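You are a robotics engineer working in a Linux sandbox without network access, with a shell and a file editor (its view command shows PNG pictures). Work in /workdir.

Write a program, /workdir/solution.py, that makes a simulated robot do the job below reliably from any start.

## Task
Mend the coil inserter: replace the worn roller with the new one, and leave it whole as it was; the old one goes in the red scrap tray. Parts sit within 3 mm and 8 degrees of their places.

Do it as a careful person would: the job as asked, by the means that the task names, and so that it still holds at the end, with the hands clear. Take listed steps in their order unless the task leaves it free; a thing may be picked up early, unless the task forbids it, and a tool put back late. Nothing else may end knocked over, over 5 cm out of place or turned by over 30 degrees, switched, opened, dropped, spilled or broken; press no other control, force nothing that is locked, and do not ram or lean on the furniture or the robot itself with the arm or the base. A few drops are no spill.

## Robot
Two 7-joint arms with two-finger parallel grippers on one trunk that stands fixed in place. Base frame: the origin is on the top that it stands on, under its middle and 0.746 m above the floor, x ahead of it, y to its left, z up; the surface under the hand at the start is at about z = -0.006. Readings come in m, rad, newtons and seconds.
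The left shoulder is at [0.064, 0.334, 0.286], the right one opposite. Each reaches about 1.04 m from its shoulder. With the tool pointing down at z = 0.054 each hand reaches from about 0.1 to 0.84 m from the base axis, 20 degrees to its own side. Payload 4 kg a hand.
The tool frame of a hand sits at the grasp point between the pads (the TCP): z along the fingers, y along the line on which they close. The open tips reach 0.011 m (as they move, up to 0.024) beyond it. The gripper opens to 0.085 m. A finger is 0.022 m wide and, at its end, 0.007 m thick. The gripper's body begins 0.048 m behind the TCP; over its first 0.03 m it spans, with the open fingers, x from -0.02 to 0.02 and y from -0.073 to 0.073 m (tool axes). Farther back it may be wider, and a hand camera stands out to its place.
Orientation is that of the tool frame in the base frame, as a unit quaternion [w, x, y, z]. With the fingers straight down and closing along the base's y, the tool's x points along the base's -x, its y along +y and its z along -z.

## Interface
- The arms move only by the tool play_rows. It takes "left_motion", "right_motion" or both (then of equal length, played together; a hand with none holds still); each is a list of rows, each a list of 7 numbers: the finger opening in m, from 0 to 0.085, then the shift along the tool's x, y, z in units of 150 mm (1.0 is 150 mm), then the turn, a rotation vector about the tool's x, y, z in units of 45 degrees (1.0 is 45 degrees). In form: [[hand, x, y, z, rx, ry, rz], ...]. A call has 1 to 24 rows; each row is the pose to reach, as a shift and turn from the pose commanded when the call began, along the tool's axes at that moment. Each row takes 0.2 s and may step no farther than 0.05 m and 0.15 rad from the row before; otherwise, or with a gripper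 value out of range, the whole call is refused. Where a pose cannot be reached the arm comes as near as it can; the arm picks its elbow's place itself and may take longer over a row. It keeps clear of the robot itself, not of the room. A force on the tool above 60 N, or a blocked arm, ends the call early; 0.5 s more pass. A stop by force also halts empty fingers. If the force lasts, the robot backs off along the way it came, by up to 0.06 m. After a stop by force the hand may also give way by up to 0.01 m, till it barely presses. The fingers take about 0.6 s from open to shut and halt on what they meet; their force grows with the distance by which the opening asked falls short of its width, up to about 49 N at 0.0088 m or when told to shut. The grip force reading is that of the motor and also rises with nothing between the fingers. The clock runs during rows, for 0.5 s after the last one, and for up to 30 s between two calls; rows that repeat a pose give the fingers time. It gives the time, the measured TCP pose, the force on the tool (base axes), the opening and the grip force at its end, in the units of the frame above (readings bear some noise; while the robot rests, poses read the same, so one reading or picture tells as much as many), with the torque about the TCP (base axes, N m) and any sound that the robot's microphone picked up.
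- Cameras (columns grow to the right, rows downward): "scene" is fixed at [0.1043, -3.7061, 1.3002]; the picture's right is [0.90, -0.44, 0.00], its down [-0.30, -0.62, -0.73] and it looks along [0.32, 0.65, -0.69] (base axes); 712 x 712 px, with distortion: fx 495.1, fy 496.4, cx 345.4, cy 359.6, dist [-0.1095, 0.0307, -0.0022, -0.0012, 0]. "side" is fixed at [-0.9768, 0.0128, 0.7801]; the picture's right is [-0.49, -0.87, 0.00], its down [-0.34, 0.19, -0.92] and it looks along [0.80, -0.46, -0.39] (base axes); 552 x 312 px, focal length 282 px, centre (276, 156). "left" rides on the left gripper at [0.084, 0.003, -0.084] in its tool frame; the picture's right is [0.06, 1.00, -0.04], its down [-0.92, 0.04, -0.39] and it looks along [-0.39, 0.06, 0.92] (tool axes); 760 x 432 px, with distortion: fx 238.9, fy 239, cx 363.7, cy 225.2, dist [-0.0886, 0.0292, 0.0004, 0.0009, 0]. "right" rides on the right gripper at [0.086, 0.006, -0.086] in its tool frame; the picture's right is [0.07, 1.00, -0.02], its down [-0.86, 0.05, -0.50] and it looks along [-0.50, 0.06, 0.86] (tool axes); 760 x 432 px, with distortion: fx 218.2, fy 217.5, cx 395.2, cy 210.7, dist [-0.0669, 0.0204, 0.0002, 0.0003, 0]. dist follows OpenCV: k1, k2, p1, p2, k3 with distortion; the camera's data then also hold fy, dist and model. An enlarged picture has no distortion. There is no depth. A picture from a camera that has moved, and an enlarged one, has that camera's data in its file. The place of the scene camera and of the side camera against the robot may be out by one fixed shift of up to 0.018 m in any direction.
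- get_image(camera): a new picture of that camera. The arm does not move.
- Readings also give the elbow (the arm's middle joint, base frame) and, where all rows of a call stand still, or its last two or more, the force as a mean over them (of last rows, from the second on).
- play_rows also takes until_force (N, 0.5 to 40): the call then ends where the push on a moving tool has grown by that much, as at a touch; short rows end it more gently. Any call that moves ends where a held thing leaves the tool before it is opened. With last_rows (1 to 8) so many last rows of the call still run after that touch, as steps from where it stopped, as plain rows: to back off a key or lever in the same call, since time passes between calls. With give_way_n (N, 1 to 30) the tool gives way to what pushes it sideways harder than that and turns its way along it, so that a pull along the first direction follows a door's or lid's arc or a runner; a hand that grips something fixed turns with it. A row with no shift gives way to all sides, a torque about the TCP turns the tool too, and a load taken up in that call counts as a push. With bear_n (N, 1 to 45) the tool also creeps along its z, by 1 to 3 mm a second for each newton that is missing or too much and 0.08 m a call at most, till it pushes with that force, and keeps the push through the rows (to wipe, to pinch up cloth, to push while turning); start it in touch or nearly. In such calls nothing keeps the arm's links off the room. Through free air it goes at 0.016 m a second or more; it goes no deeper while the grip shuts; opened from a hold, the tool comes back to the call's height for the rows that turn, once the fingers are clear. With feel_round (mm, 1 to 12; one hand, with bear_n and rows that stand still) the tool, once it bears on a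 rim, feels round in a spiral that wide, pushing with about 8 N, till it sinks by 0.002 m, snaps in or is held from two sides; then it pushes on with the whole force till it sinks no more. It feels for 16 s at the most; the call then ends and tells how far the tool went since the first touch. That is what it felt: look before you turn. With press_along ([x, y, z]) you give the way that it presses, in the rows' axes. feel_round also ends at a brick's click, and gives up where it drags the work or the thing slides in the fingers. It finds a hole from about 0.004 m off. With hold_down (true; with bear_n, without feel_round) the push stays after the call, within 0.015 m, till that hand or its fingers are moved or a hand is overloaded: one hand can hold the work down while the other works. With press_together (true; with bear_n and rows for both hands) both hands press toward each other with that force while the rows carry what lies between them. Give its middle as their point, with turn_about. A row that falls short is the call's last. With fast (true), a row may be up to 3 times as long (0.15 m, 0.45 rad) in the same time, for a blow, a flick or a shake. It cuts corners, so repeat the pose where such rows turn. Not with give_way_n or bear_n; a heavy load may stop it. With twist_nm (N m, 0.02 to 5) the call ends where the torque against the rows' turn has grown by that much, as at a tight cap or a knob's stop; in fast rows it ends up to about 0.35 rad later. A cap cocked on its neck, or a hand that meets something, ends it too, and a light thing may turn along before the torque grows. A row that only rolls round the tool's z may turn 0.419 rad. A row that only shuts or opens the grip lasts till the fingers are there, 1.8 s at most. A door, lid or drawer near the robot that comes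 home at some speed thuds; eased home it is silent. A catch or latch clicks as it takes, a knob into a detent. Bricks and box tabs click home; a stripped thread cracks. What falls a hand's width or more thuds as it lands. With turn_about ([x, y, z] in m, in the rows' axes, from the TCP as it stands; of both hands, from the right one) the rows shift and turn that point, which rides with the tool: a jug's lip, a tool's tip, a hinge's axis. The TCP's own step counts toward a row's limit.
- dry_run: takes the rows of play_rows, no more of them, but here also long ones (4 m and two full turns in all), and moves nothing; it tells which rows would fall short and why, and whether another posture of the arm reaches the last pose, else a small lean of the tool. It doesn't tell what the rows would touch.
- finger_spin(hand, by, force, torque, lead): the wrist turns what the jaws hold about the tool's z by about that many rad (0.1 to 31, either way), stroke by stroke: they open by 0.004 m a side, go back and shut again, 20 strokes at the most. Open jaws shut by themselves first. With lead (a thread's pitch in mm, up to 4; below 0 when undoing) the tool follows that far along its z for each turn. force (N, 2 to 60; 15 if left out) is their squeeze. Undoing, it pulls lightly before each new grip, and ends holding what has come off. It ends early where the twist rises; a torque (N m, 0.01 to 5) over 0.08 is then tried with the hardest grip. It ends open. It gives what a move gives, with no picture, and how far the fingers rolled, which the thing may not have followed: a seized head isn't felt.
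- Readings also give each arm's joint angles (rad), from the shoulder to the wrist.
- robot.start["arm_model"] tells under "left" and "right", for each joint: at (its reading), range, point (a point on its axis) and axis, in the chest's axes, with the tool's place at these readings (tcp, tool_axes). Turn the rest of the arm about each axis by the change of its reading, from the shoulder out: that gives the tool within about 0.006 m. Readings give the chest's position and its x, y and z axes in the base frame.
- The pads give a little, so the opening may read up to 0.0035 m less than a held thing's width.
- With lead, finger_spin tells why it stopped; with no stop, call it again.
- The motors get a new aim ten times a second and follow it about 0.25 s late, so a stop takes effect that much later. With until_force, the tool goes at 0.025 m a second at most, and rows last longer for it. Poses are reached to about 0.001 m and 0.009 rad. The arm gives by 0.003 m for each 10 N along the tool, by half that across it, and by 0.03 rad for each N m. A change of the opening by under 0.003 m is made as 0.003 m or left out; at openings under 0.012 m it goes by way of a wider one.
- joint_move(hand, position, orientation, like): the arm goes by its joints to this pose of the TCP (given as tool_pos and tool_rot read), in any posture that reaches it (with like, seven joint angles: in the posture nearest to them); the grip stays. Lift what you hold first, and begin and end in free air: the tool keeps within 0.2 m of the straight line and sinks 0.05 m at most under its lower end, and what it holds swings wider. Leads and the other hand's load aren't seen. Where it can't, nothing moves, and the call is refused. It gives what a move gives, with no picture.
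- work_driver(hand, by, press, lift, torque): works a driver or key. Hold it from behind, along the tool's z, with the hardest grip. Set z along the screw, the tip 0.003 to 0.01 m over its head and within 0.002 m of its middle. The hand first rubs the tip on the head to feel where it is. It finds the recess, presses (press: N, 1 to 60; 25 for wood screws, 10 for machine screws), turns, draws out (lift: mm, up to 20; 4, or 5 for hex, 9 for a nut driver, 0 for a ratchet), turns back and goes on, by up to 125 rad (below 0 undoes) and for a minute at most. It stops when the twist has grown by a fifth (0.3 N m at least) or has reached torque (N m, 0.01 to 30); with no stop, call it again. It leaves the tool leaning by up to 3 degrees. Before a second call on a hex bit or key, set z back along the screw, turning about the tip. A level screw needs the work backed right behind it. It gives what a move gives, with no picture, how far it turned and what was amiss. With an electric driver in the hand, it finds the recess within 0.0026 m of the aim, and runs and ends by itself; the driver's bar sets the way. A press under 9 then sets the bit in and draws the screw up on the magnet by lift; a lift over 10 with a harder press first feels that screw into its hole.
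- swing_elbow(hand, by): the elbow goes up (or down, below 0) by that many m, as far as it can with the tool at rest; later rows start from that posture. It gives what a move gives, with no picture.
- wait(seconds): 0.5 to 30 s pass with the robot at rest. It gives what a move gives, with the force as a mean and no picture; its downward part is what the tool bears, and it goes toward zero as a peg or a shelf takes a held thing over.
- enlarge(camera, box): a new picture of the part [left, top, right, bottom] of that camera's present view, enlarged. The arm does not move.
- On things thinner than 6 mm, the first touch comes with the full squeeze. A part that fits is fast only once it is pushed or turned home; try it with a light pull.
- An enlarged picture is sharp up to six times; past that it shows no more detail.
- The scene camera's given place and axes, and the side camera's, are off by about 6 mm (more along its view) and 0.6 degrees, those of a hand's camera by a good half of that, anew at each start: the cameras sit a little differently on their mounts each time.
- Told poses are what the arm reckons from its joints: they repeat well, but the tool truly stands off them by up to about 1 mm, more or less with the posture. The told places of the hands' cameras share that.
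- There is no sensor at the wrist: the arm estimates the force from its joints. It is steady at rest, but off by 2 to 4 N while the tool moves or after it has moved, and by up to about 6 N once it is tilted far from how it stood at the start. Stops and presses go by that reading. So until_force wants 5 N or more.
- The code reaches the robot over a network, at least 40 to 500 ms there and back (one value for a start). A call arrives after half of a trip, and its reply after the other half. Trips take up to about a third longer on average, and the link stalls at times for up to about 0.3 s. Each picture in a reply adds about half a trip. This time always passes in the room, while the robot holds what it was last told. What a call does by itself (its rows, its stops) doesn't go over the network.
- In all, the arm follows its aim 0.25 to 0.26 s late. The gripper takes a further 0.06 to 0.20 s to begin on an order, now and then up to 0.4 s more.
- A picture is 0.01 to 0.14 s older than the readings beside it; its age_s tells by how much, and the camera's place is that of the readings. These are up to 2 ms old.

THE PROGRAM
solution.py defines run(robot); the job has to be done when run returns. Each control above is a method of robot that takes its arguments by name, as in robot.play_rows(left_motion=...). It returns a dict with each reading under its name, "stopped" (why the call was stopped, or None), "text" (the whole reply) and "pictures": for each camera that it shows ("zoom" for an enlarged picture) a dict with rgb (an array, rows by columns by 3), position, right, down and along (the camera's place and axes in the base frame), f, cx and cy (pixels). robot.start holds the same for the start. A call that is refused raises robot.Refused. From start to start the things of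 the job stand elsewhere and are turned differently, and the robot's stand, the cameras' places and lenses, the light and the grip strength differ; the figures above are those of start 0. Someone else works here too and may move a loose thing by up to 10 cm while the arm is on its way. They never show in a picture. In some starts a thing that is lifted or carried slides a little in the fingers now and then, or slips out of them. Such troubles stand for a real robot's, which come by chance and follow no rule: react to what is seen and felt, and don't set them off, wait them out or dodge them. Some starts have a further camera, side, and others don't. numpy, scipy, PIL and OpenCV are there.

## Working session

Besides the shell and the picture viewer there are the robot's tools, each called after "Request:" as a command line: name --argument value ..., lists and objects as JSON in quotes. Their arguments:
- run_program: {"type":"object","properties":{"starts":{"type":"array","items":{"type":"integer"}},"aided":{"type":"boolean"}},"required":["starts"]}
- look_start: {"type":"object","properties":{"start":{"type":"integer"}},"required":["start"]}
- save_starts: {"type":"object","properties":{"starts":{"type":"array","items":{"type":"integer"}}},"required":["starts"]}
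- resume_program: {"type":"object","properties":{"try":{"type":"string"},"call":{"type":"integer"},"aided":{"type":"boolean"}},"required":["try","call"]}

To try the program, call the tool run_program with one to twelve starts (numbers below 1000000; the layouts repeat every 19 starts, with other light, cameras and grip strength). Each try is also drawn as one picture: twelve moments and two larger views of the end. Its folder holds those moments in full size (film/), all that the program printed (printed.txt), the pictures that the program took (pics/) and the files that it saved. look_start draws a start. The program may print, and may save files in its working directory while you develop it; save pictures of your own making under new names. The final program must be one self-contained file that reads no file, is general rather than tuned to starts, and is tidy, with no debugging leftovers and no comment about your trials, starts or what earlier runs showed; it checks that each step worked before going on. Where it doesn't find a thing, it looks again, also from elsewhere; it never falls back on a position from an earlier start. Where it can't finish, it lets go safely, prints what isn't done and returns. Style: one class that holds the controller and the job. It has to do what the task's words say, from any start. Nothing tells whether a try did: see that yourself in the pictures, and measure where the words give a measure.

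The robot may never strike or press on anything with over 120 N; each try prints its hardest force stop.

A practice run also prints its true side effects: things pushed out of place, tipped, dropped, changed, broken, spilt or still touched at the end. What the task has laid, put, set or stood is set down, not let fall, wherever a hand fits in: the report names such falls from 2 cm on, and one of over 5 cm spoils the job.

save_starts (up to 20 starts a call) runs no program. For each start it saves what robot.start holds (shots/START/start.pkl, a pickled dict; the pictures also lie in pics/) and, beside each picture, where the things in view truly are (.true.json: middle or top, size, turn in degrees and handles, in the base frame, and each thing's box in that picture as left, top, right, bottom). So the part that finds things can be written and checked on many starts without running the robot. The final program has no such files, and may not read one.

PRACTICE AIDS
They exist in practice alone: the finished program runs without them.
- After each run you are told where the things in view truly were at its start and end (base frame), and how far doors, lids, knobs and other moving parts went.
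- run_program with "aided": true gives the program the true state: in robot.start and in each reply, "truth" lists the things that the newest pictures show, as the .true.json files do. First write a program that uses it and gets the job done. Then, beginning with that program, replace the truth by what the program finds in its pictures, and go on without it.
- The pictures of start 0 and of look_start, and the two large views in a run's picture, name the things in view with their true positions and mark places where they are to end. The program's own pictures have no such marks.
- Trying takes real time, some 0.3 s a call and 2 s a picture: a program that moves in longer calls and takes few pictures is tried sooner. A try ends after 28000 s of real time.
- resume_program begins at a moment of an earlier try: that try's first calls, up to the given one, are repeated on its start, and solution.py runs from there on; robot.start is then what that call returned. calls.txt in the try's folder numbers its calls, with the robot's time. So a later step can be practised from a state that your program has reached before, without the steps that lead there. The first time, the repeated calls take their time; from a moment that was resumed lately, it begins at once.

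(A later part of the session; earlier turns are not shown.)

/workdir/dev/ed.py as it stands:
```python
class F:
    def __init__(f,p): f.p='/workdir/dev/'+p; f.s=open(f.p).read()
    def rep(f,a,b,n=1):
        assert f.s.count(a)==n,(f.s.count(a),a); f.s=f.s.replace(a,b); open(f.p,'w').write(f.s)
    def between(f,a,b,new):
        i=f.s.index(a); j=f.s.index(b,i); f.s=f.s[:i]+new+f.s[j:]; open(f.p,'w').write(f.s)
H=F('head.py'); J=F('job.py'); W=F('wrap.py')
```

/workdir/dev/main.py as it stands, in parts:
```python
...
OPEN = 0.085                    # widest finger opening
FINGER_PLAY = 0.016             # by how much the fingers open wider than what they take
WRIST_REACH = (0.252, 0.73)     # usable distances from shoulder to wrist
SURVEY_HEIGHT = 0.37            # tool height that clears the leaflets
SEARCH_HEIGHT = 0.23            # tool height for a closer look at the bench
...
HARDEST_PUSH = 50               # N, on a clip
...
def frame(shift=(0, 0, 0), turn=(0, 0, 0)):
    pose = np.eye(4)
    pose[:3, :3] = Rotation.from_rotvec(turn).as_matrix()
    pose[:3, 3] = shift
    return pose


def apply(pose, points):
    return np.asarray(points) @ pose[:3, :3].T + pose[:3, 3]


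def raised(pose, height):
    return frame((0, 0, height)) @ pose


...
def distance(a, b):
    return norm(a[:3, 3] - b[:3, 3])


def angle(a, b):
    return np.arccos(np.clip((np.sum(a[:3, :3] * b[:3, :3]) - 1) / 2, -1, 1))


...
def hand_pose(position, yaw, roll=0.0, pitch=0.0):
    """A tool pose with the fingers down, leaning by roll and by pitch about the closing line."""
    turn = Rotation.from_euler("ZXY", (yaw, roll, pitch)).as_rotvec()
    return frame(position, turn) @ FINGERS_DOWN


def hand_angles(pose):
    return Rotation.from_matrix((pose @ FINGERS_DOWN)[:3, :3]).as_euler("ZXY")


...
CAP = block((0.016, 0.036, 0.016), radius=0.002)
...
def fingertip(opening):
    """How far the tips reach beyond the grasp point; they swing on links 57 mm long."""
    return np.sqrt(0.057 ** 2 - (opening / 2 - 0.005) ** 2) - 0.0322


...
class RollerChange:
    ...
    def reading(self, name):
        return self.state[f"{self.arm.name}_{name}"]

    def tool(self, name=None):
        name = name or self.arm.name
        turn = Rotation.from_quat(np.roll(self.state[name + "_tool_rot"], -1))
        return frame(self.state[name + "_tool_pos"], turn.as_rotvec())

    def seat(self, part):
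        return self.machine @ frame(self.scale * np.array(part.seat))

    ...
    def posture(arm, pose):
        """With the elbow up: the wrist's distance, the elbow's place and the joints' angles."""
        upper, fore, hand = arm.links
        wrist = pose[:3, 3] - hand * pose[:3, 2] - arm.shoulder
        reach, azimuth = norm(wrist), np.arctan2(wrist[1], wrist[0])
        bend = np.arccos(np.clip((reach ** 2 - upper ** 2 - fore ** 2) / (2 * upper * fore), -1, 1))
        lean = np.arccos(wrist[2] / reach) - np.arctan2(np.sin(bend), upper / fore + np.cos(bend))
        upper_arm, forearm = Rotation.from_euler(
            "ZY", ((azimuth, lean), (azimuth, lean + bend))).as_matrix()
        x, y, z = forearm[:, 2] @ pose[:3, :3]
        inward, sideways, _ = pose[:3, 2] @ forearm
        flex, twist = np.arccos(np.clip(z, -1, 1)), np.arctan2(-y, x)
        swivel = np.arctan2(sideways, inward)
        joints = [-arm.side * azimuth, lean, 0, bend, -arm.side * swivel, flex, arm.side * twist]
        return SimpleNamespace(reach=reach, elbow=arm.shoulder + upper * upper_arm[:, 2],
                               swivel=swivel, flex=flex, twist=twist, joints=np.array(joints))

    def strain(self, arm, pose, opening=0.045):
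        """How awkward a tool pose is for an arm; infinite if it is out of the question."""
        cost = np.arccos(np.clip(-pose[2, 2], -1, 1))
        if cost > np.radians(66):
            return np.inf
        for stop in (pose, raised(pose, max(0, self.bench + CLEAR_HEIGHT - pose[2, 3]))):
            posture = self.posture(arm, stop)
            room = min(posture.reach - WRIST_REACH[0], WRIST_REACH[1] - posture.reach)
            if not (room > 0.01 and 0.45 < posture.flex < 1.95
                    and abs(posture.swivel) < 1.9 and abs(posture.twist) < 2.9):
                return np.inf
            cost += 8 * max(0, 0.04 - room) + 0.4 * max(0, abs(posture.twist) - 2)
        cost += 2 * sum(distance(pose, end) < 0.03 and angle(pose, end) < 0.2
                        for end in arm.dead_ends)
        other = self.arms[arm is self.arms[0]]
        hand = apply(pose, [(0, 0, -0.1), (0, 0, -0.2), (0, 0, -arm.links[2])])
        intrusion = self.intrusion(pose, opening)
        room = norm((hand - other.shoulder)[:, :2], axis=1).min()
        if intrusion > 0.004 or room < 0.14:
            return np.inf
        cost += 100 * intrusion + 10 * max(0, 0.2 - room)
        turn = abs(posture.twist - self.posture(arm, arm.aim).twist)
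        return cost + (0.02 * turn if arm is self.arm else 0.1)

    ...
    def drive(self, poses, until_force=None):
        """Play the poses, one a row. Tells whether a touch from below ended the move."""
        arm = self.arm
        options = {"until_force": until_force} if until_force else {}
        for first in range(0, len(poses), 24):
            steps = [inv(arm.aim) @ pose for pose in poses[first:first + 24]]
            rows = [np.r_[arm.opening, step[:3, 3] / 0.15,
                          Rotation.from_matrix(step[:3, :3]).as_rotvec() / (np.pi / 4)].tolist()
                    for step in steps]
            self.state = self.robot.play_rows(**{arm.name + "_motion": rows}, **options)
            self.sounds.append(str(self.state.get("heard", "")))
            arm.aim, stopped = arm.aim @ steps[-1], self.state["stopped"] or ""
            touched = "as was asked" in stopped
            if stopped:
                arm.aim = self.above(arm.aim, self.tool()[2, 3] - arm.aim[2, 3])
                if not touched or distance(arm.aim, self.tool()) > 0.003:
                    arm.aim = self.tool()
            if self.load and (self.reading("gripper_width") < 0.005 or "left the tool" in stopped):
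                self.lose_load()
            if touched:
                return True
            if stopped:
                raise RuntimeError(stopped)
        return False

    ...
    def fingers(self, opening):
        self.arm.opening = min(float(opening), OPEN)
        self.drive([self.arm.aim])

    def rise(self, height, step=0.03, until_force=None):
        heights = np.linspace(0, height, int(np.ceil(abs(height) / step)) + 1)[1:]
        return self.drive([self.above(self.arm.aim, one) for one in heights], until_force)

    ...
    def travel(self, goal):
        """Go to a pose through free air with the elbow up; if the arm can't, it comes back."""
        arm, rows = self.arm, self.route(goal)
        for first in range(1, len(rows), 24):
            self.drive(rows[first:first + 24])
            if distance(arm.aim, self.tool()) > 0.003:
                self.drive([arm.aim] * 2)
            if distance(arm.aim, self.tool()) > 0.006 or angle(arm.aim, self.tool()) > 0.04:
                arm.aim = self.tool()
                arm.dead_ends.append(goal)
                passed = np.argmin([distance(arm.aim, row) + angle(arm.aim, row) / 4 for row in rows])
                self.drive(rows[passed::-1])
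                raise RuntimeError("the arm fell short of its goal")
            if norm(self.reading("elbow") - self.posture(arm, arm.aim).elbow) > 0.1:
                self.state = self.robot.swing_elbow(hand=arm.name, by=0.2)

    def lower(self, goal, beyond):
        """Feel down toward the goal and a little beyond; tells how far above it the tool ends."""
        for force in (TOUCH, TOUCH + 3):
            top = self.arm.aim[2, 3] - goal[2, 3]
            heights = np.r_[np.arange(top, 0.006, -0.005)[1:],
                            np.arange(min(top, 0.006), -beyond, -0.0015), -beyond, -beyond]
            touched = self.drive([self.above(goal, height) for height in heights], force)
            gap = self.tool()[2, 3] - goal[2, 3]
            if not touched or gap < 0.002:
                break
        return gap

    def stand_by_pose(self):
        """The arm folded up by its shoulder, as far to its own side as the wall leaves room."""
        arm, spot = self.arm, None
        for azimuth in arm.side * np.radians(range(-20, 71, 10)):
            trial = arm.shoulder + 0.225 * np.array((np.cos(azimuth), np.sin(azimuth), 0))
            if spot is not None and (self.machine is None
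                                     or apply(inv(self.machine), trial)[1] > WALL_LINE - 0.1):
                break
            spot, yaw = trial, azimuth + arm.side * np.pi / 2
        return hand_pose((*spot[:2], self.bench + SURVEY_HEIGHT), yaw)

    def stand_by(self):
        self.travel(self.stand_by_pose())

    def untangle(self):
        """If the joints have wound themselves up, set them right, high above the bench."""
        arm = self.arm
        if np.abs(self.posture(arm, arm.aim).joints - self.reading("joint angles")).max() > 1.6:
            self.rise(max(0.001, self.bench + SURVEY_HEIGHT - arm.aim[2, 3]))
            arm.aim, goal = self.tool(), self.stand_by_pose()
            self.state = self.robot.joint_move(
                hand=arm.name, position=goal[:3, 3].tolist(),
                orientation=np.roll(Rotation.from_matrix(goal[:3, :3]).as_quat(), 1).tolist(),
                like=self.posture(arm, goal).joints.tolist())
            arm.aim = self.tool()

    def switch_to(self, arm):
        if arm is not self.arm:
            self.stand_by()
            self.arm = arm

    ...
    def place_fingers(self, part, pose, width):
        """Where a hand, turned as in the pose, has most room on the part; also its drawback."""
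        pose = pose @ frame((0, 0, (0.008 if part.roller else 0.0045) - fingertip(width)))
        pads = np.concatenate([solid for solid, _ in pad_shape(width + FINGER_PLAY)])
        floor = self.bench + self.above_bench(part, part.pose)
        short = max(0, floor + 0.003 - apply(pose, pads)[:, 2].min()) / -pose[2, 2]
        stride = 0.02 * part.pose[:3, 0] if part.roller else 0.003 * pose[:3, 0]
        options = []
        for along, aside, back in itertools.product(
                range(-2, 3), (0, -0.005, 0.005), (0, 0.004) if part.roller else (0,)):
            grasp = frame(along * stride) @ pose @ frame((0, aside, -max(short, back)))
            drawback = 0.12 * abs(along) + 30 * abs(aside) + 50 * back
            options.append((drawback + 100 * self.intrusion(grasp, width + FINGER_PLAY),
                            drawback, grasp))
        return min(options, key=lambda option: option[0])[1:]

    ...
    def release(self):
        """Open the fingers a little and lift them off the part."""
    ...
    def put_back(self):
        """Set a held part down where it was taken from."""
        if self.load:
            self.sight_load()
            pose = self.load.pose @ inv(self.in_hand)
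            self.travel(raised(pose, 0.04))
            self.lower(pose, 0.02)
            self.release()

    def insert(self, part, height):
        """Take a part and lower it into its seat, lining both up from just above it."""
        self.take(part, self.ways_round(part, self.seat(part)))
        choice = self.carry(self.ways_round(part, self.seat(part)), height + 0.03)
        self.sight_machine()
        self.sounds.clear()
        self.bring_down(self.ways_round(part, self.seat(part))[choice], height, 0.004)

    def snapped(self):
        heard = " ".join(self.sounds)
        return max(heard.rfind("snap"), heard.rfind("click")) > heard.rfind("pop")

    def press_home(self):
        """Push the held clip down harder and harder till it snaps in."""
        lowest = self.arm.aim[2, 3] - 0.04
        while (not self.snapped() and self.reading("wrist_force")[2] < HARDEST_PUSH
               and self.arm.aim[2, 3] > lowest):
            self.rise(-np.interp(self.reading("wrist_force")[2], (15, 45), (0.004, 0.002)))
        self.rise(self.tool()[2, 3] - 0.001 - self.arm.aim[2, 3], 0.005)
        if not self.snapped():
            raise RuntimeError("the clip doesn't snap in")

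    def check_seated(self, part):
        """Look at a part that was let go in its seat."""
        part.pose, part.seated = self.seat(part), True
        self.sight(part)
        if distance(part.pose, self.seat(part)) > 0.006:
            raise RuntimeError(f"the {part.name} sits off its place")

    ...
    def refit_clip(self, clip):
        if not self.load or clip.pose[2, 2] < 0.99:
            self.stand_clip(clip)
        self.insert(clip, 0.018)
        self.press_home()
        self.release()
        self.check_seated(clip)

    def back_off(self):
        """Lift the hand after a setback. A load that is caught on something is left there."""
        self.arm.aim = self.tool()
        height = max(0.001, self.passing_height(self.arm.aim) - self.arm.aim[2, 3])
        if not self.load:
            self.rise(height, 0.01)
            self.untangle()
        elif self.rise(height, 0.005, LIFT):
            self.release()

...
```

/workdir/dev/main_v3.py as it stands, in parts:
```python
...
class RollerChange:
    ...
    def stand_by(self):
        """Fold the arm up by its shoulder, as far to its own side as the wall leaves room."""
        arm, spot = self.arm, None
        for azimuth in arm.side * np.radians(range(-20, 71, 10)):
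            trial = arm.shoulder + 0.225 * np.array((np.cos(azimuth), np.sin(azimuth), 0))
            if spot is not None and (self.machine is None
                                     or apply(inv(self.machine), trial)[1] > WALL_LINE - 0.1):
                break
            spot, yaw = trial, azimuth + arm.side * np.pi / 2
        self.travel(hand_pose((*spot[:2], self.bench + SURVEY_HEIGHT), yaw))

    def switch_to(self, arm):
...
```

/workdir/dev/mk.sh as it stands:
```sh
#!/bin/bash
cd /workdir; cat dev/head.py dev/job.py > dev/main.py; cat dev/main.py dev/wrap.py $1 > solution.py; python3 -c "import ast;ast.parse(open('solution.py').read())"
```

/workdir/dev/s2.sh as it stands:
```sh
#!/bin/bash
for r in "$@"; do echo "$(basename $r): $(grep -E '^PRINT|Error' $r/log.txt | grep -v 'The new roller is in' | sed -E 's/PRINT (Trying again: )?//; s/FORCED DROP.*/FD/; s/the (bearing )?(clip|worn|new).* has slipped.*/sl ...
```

View /workdir/pics/v1.png

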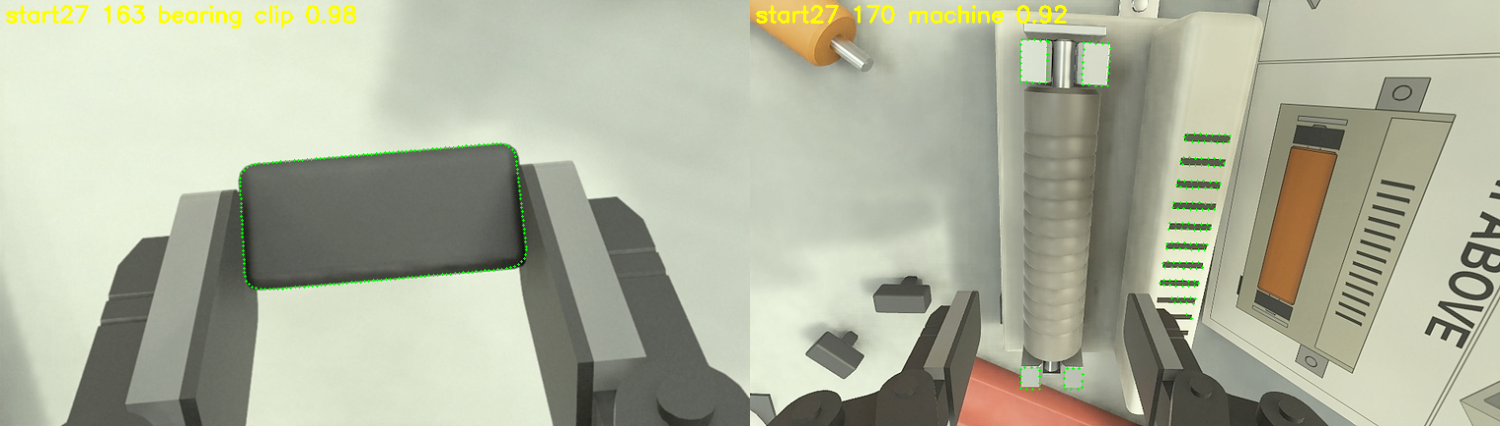

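```bash
cd /workdir/dev; cat > /tmp/e.py <<'E'
from ed import *
J.rep("0, bend, -arm.side * swivel, flex","0, bend, arm.side * swivel, flex")
J.between("    def untangle(", "    def switch_to(", '''    def untangle(self):
        """If the joints have wound themselves up, set them right, well above the bench."""
        arm = self.arm
        if np.abs(self.posture(arm, arm.aim).joints - self.reading("joint angles")).max() > 1.6:
            self.rise(max(0.001, self.bench + SEARCH_HEIGHT - arm.aim[2, 3]))
            self.state = self.robot.joint_move(
                hand=arm.name, position=list(self.reading("tool_pos")),
                orientation=list(self.reading("tool_rot")),
                like=self.posture(arm, self.tool()).joints.tolist())
            arm.aim = self.tool()

''')
J.rep('''            self.rise(height, 0.01)
            self.untangle()
''','''            self.rise(height, 0.01)
''')
J.rep('''    def stand_by_pose(self):
        """The arm folded up by its shoulder, as far to its own side as the wall leaves room."""''','''    def stand_by(self):
        """Fold the arm up by its shoulder, as far to its own side as the wall leaves room."""''')
J.rep('''        return hand_pose((*spot[:2], self.bench + SURVEY_HEIGHT), yaw)

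    def stand_by(self):
        self.travel(self.stand_by_pose())
''','''        self.travel(hand_pose((*spot[:2], self.bench + SURVEY_HEIGHT), yaw))
''')
J.between("                arm.aim = self.tool()\n                arm.dead_ends", '''                raise RuntimeError("the arm fell''', '''                arm.dead_ends.append(goal)
                self.retrace(rows[:first + 24])
                self.untangle()
''')
J.rep('''    def lower(self, goal''','''    def retrace(self, rows):
        """Go back along the rows from where the arm has stuck."""
        here = self.arm.aim = self.tool()
        passed = np.argmin([distance(here, row) + angle(here, row) / 4 for row in rows])
        step = inv(here) @ rows[passed]
        shift, turn = step[:3, 3], Rotation.from_matrix(step[:3, :3]).as_rotvec()
        self.drive([here @ frame(shift * k / 4, turn * k / 4) for k in (1, 2, 3)] + rows[passed::-1])

    def lower(self, goal''')
J.rep("distance(pose, end) < 0.03 and angle(pose, end) < 0.2","distance(pose, end) < 0.12 and angle(pose, end) < 0.4")
H.rep("FINGER_PLAY = 0.016 ","FINGER_PLAY = 0.009 ")
J.between("        for along, aside, back in", "            options.append((drawback", '''        for along, back in itertools.product(range(-2, 3), (0, 0.004) if part.roller else (0,)):
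            grasp = frame(along * stride) @ pose @ frame((0, 0, -max(short, back)))
            drawback = 0.12 * abs(along) + 50 * back
''')
J.between("    def snapped(", "    def check_seated(", '''    def snapped(self):
        heard = " ".join(self.sounds)
        return max(heard.rfind("snap"), heard.rfind("click")) > heard.rfind("pop")

    def press_home(self, clip):
        """Push on a clip in its seat with the shut fingertips, harder and harder till it snaps."""
        top = apply(self.seat(clip), (0, 0, CAP[:, 2].max() * self.scale))
        pose = hand_pose(top, *hand_angles(self.arm.aim)) @ frame((0, 0, -fingertip(0)))
        self.fingers(0)
        self.travel(raised(pose, 0.012))
        if abs(self.lower(pose, 0.006)) < 0.005:
            while (not self.snapped() and self.reading("wrist_force")[2] < HARDEST_PUSH
                   and distance(self.tool(), pose) < 0.006 and distance(self.arm.aim, pose) < 0.04):
                self.rise(-np.interp(self.reading("wrist_force")[2], (15, 45), (0.004, 0.002)))
        self.rise(pose[2, 3] + 0.02 - self.arm.aim[2, 3], 0.005)
        self.arm.opening = 0.06
        self.rise(0.05)

''')
J.rep('''        self.press_home()
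        self.release()
        self.check_seated(clip)
''','''        self.release()
        self.check_seated(clip)
        if not self.snapped():
            self.press_home(clip)
            self.check_seated(clip)
        if not self.snapped():
            raise RuntimeError("the clip doesn't snap in")
''')
E
PYTHONPATH=. python3 /tmp/e.py; cd ..; dev/mk.sh; python3 dev/ov.py 3 runs/017_start31 p46 runs/017_start34 p62 runs/017_start28 p36
```

```text
(no output)
```

View /workdir/pics/v1.png

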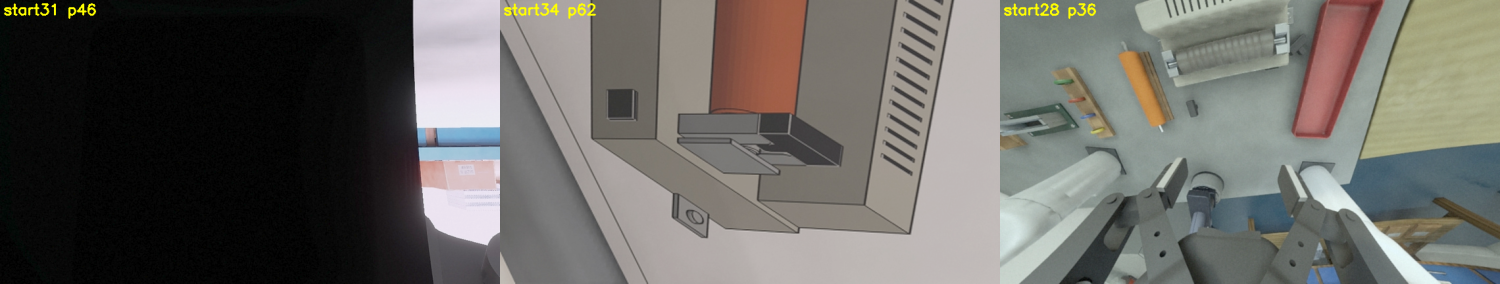

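Request:
run_program --starts '[38,39,49,53]' --aided true

```text
start 38: the program ran to its end; ended at 291 s after 203 calls; force stops 0; side effects: none; picture: runs/018_start38/film.png
truly, at the start (base frame, m): new roller middle [0.176, -0.231, 0.011], turned 147.0 degrees; bearing clip middle [0.248, -0.077, 0.074], turned -57.0 degrees; bearing clip middle [0.335, -0.21, 0.074], turned -57.0 degrees; worn roller middle [0.291, -0.143, 0.055], turned -57.0 degrees; scrap tray top [0.365, -0.34, -0.002], turned -49.0 degrees; roller leaflet middle [0.437, 0.075, 0.119], turned -61.0 degrees; red scrap tray middle [0.365, -0.34, 0.007], turned -49.0 degrees
truly, at the end (base frame, m): new roller middle [0.292, -0.143, 0.055], turned 123.0 degrees; bearing clip middle [0.248, -0.077, 0.074], turned -57.0 degrees; bearing clip middle [0.335, -0.21, 0.074], turned -56.0 degrees; worn roller middle [0.365, -0.34, 0.014], turned -139.0 degrees; scrap tray top [0.365, -0.34, -0.002], turned -49.0 degrees; disc binding leaflet middle [0.214, 0.452, 0.119], turned -57.0 degrees; roller leaflet middle [0.437, 0.075, 0.119], turned -61.0 degrees; green binding disc middle [0.106, 0.183, 0.012], turned 33.0 degrees; red binding disc middle [0.075, 0.163, 0.012], turned 33.0 degrees; blue binding disc middle [0.044, 0.143, 0.012], turned 33.0 degrees
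The new roller is in, both clips are hom

start 39: the program ran to its end; ended at 265 s after 160 calls; force stops 0; side effects: none; picture: runs/018_start39/film.png
truly, at the start (base frame, m): new roller middle [0.319, 0.153, 0.013], turned 16.0 degrees; bearing clip middle [0.343, -0.039, 0.081], turned -95.0 degrees; bearing clip middle [0.329, -0.208, 0.081], turned -95.0 degrees; worn roller middle [0.336, -0.124, 0.061], turned -95.0 degrees; scrap tray top [0.267, -0.337, -0.001], turned -117.0 degrees; roller leaflet middle [0.583, -0.225, 0.118], turned -94.0 degrees; banded greyboard pack middle [0.528, -0.635, 0.021], turned -115.0 degrees; red scrap tray middle [0.267, -0.337, 0.008], turned -117.0 degrees; banded greyboard pack middle [0.529, -0.632, 0.003], turned -111.0 degrees; green binding disc middle [0.395, 0.248, 0.015], turned -5.0 degrees; red binding disc middle [0.355, 0.251, 0.015], turned -5.0 degrees; blue binding disc middle [0.316, 0.255, 0.015], turned -5.0 degrees; disc binding leaflet middle [0.641, 0.394, 0.118], turned -95.0 degrees; yellow binding disc middle [0.276, 0.258, 0.015], turned -5.0 degrees
truly, at the end (base frame, m): new roller middle [0.336, -0.124, 0.061], turned 85.0 degrees; bearing clip middle [0.343, -0.039, 0.081], turned -95.0 degrees; bearing clip middle [0.329, -0.208, 0.081], turned -94.0 degrees; worn roller middle [0.267, -0.338, 0.016], turned -27.0 degrees; scrap tray top [0.268, -0.338, -0.001], turned -117.0 degrees; punched pocket notebook middle [0.361, 0.581, 0.047], turned -5.0 degrees; red scrap tray middle [0.268, -0.338, 0.008], turned -117.0 degrees
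The new roller is in, both clips are hom

start 49: the program ran to its end; ended at 282 s after 167 calls; force stops 0; side effects: none; picture: runs/018_start49/film.png
truly, at the start (base frame, m): new roller middle [0.206, 0.227, 0.012], turned 17.0 degrees; bearing clip middle [0.293, 0.05, 0.076], turned -77.0 degrees; bearing clip middle [0.33, -0.106, 0.076], turned -77.0 degrees; worn roller middle [0.311, -0.028, 0.057], turned -77.0 degrees; scrap tray top [0.365, -0.227, -0.001], turned -95.0 degrees; roller leaflet middle [0.567, 0.032, 0.13], turned -77.0 degrees; red scrap tray middle [0.365, -0.227, 0.009], turned -95.0 degrees; green binding disc middle [0.25, 0.343, 0.013], turned 13.0 degrees; banded greyboard pack middle [0.648, -0.445, 0.021], turned -57.0 degrees; banded greyboard pack middle [0.646, -0.442, 0.004], turned -53.0 degrees; red binding disc middle [0.214, 0.334, 0.013], turned 13.0 degrees; blue binding disc middle [0.177, 0.325, 0.013], turned 13.0 degrees
truly, at the end (base frame, m): new roller middle [0.312, -0.028, 0.057], turned 103.0 degrees; bearing clip middle [0.293, 0.05, 0.076], turned -77.0 degrees; bearing clip middle [0.33, -0.106, 0.076], turned -77.0 degrees; worn roller middle [0.366, -0.23, 0.015], turned -6.0 degrees; scrap tray top [0.365, -0.227, -0.001], turned -95.0 degrees; punched pocket notebook middle [0.12, 0.651, 0.044], turned 13.0 degrees; disc binding leaflet middle [0.444, 0.557, 0.13], turned -77.0 degrees; blue binding disc middle [0.177, 0.325, 0.013], turned 13.0 degrees; red binding disc middle [0.214, 0.334, 0.013], turned 13.0 degrees; yellow binding disc middle [0.141, 0.317, 0.013], turned 13.0 degrees; green binding disc middle [0.25, 0.343, 0.013], turned 13.0 degrees
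The new roller is in, both clips are hom

start 53: the program ran to its end; ended at 336 s after 177 calls; force stops 0; side effects: none; picture: runs/018_start53/film.png
truly, at the start (base frame, m): new roller middle [0.231, -0.288, 0.014], turned -71.0 degrees; bearing clip middle [0.315, -0.164, 0.083], turned -87.0 degrees; bearing clip middle [0.325, -0.336, 0.083], turned -87.0 degrees; worn roller middle [0.32, -0.25, 0.063], turned -87.0 degrees; scrap tray top [0.268, -0.452, 0.0], turned -88.0 degrees; roller leaflet middle [0.546, -0.291, 0.121], turned -85.0 degrees; red scrap tray middle [0.268, -0.452, 0.01], turned -88.0 degrees; green binding disc middle [0.333, 0.126, 0.017], turned 3.0 degrees; red binding disc middle [0.29, 0.124, 0.017], turned 3.0 degrees; banded greyboard pack middle [0.571, -0.725, 0.021], turned -99.0 degrees; blue binding disc middle [0.247, 0.122, 0.017], turned 3.0 degrees; banded greyboard pack middle [0.572, -0.721, 0.004], turned -95.0 degrees
truly, at the end (base frame, m): new roller middle [0.319, -0.25, 0.063], turned -87.0 degrees; bearing clip middle [0.315, -0.164, 0.083], turned -87.0 degrees; bearing clip middle [0.325, -0.336, 0.083], turned -87.0 degrees; worn roller middle [0.267, -0.452, 0.018], turned -178.0 degrees; scrap tray top [0.268, -0.452, 0.0], turned -88.0 degrees; punched pocket notebook middle [0.25, 0.452, 0.052], turned 3.0 degrees; red scrap tray middle [0.268, -0.452, 0.01], turned -88.0 degrees
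The new roller is in, both clips are hom
```

```bash
cd /workdir && cp dev/main.py dev/main_v4.py && ls runs | tail -12 && dev/s2.sh runs/018* && wc -l dev/*.py
```

```text
016_start26
016_start27
017_start19
017_start28
017_start29
017_start30
017_start31
017_start34
018_start38
018_start39
018_start49
018_start53
018_start38:  something is in the way of the new roller; the new roller is not where it was; the arm fell short of its goal x6;
018_start39: 
018_start49:  something is in the way of the new roller;
018_start53:  the arm fell short of its goal;
    47 dev/ba.py
    34 dev/ba2.py
    23 dev/drop.py
    33 dev/e1.py
    57 dev/e2.py
    52 dev/e3.py
    18 dev/e4.py
     7 dev/ed.py
    21 dev/g1.py
    47 dev/g2.py
    35 dev/g3.py
    15 dev/g4.py
    19 dev/g5.py
    75 dev/geo.py
   578 dev/head.py
   998 dev/job.py
    49 dev/lib.py
    89 dev/lib2.py
    13 dev/list.py
    17 dev/list2.py
  1576 dev/main.py
  1077 dev/main_v1.py
  1091 dev/main_v2.py
  1289 dev/main_v3.py
  1576 dev/main_v4.py
     9 dev/mont.py
    14 dev/o1.py
     9 dev/off.py
    23 dev/ov.py
    18 dev/show.py
    19 dev/t1.py
    37 dev/t10.py
    28 dev/t11.py
    14 dev/t12.py
    16 dev/t2.py
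    30 dev/t3.py
    18 dev/t4.py
    36 dev/t5.py
    21 dev/t6.py
    11 dev/t7.py
    21 dev/t8.py
    21 dev/t9.py
    14 dev/truth.py
    17 dev/u1.py
    42 dev/u2.py
    25 dev/u3.py
    41 dev/u4.py
    35 dev/u5.py
    32 dev/u6.py
    18 dev/u7.py
    18 dev/u8.py
    79 dev/wrap.py
  9502 total
```

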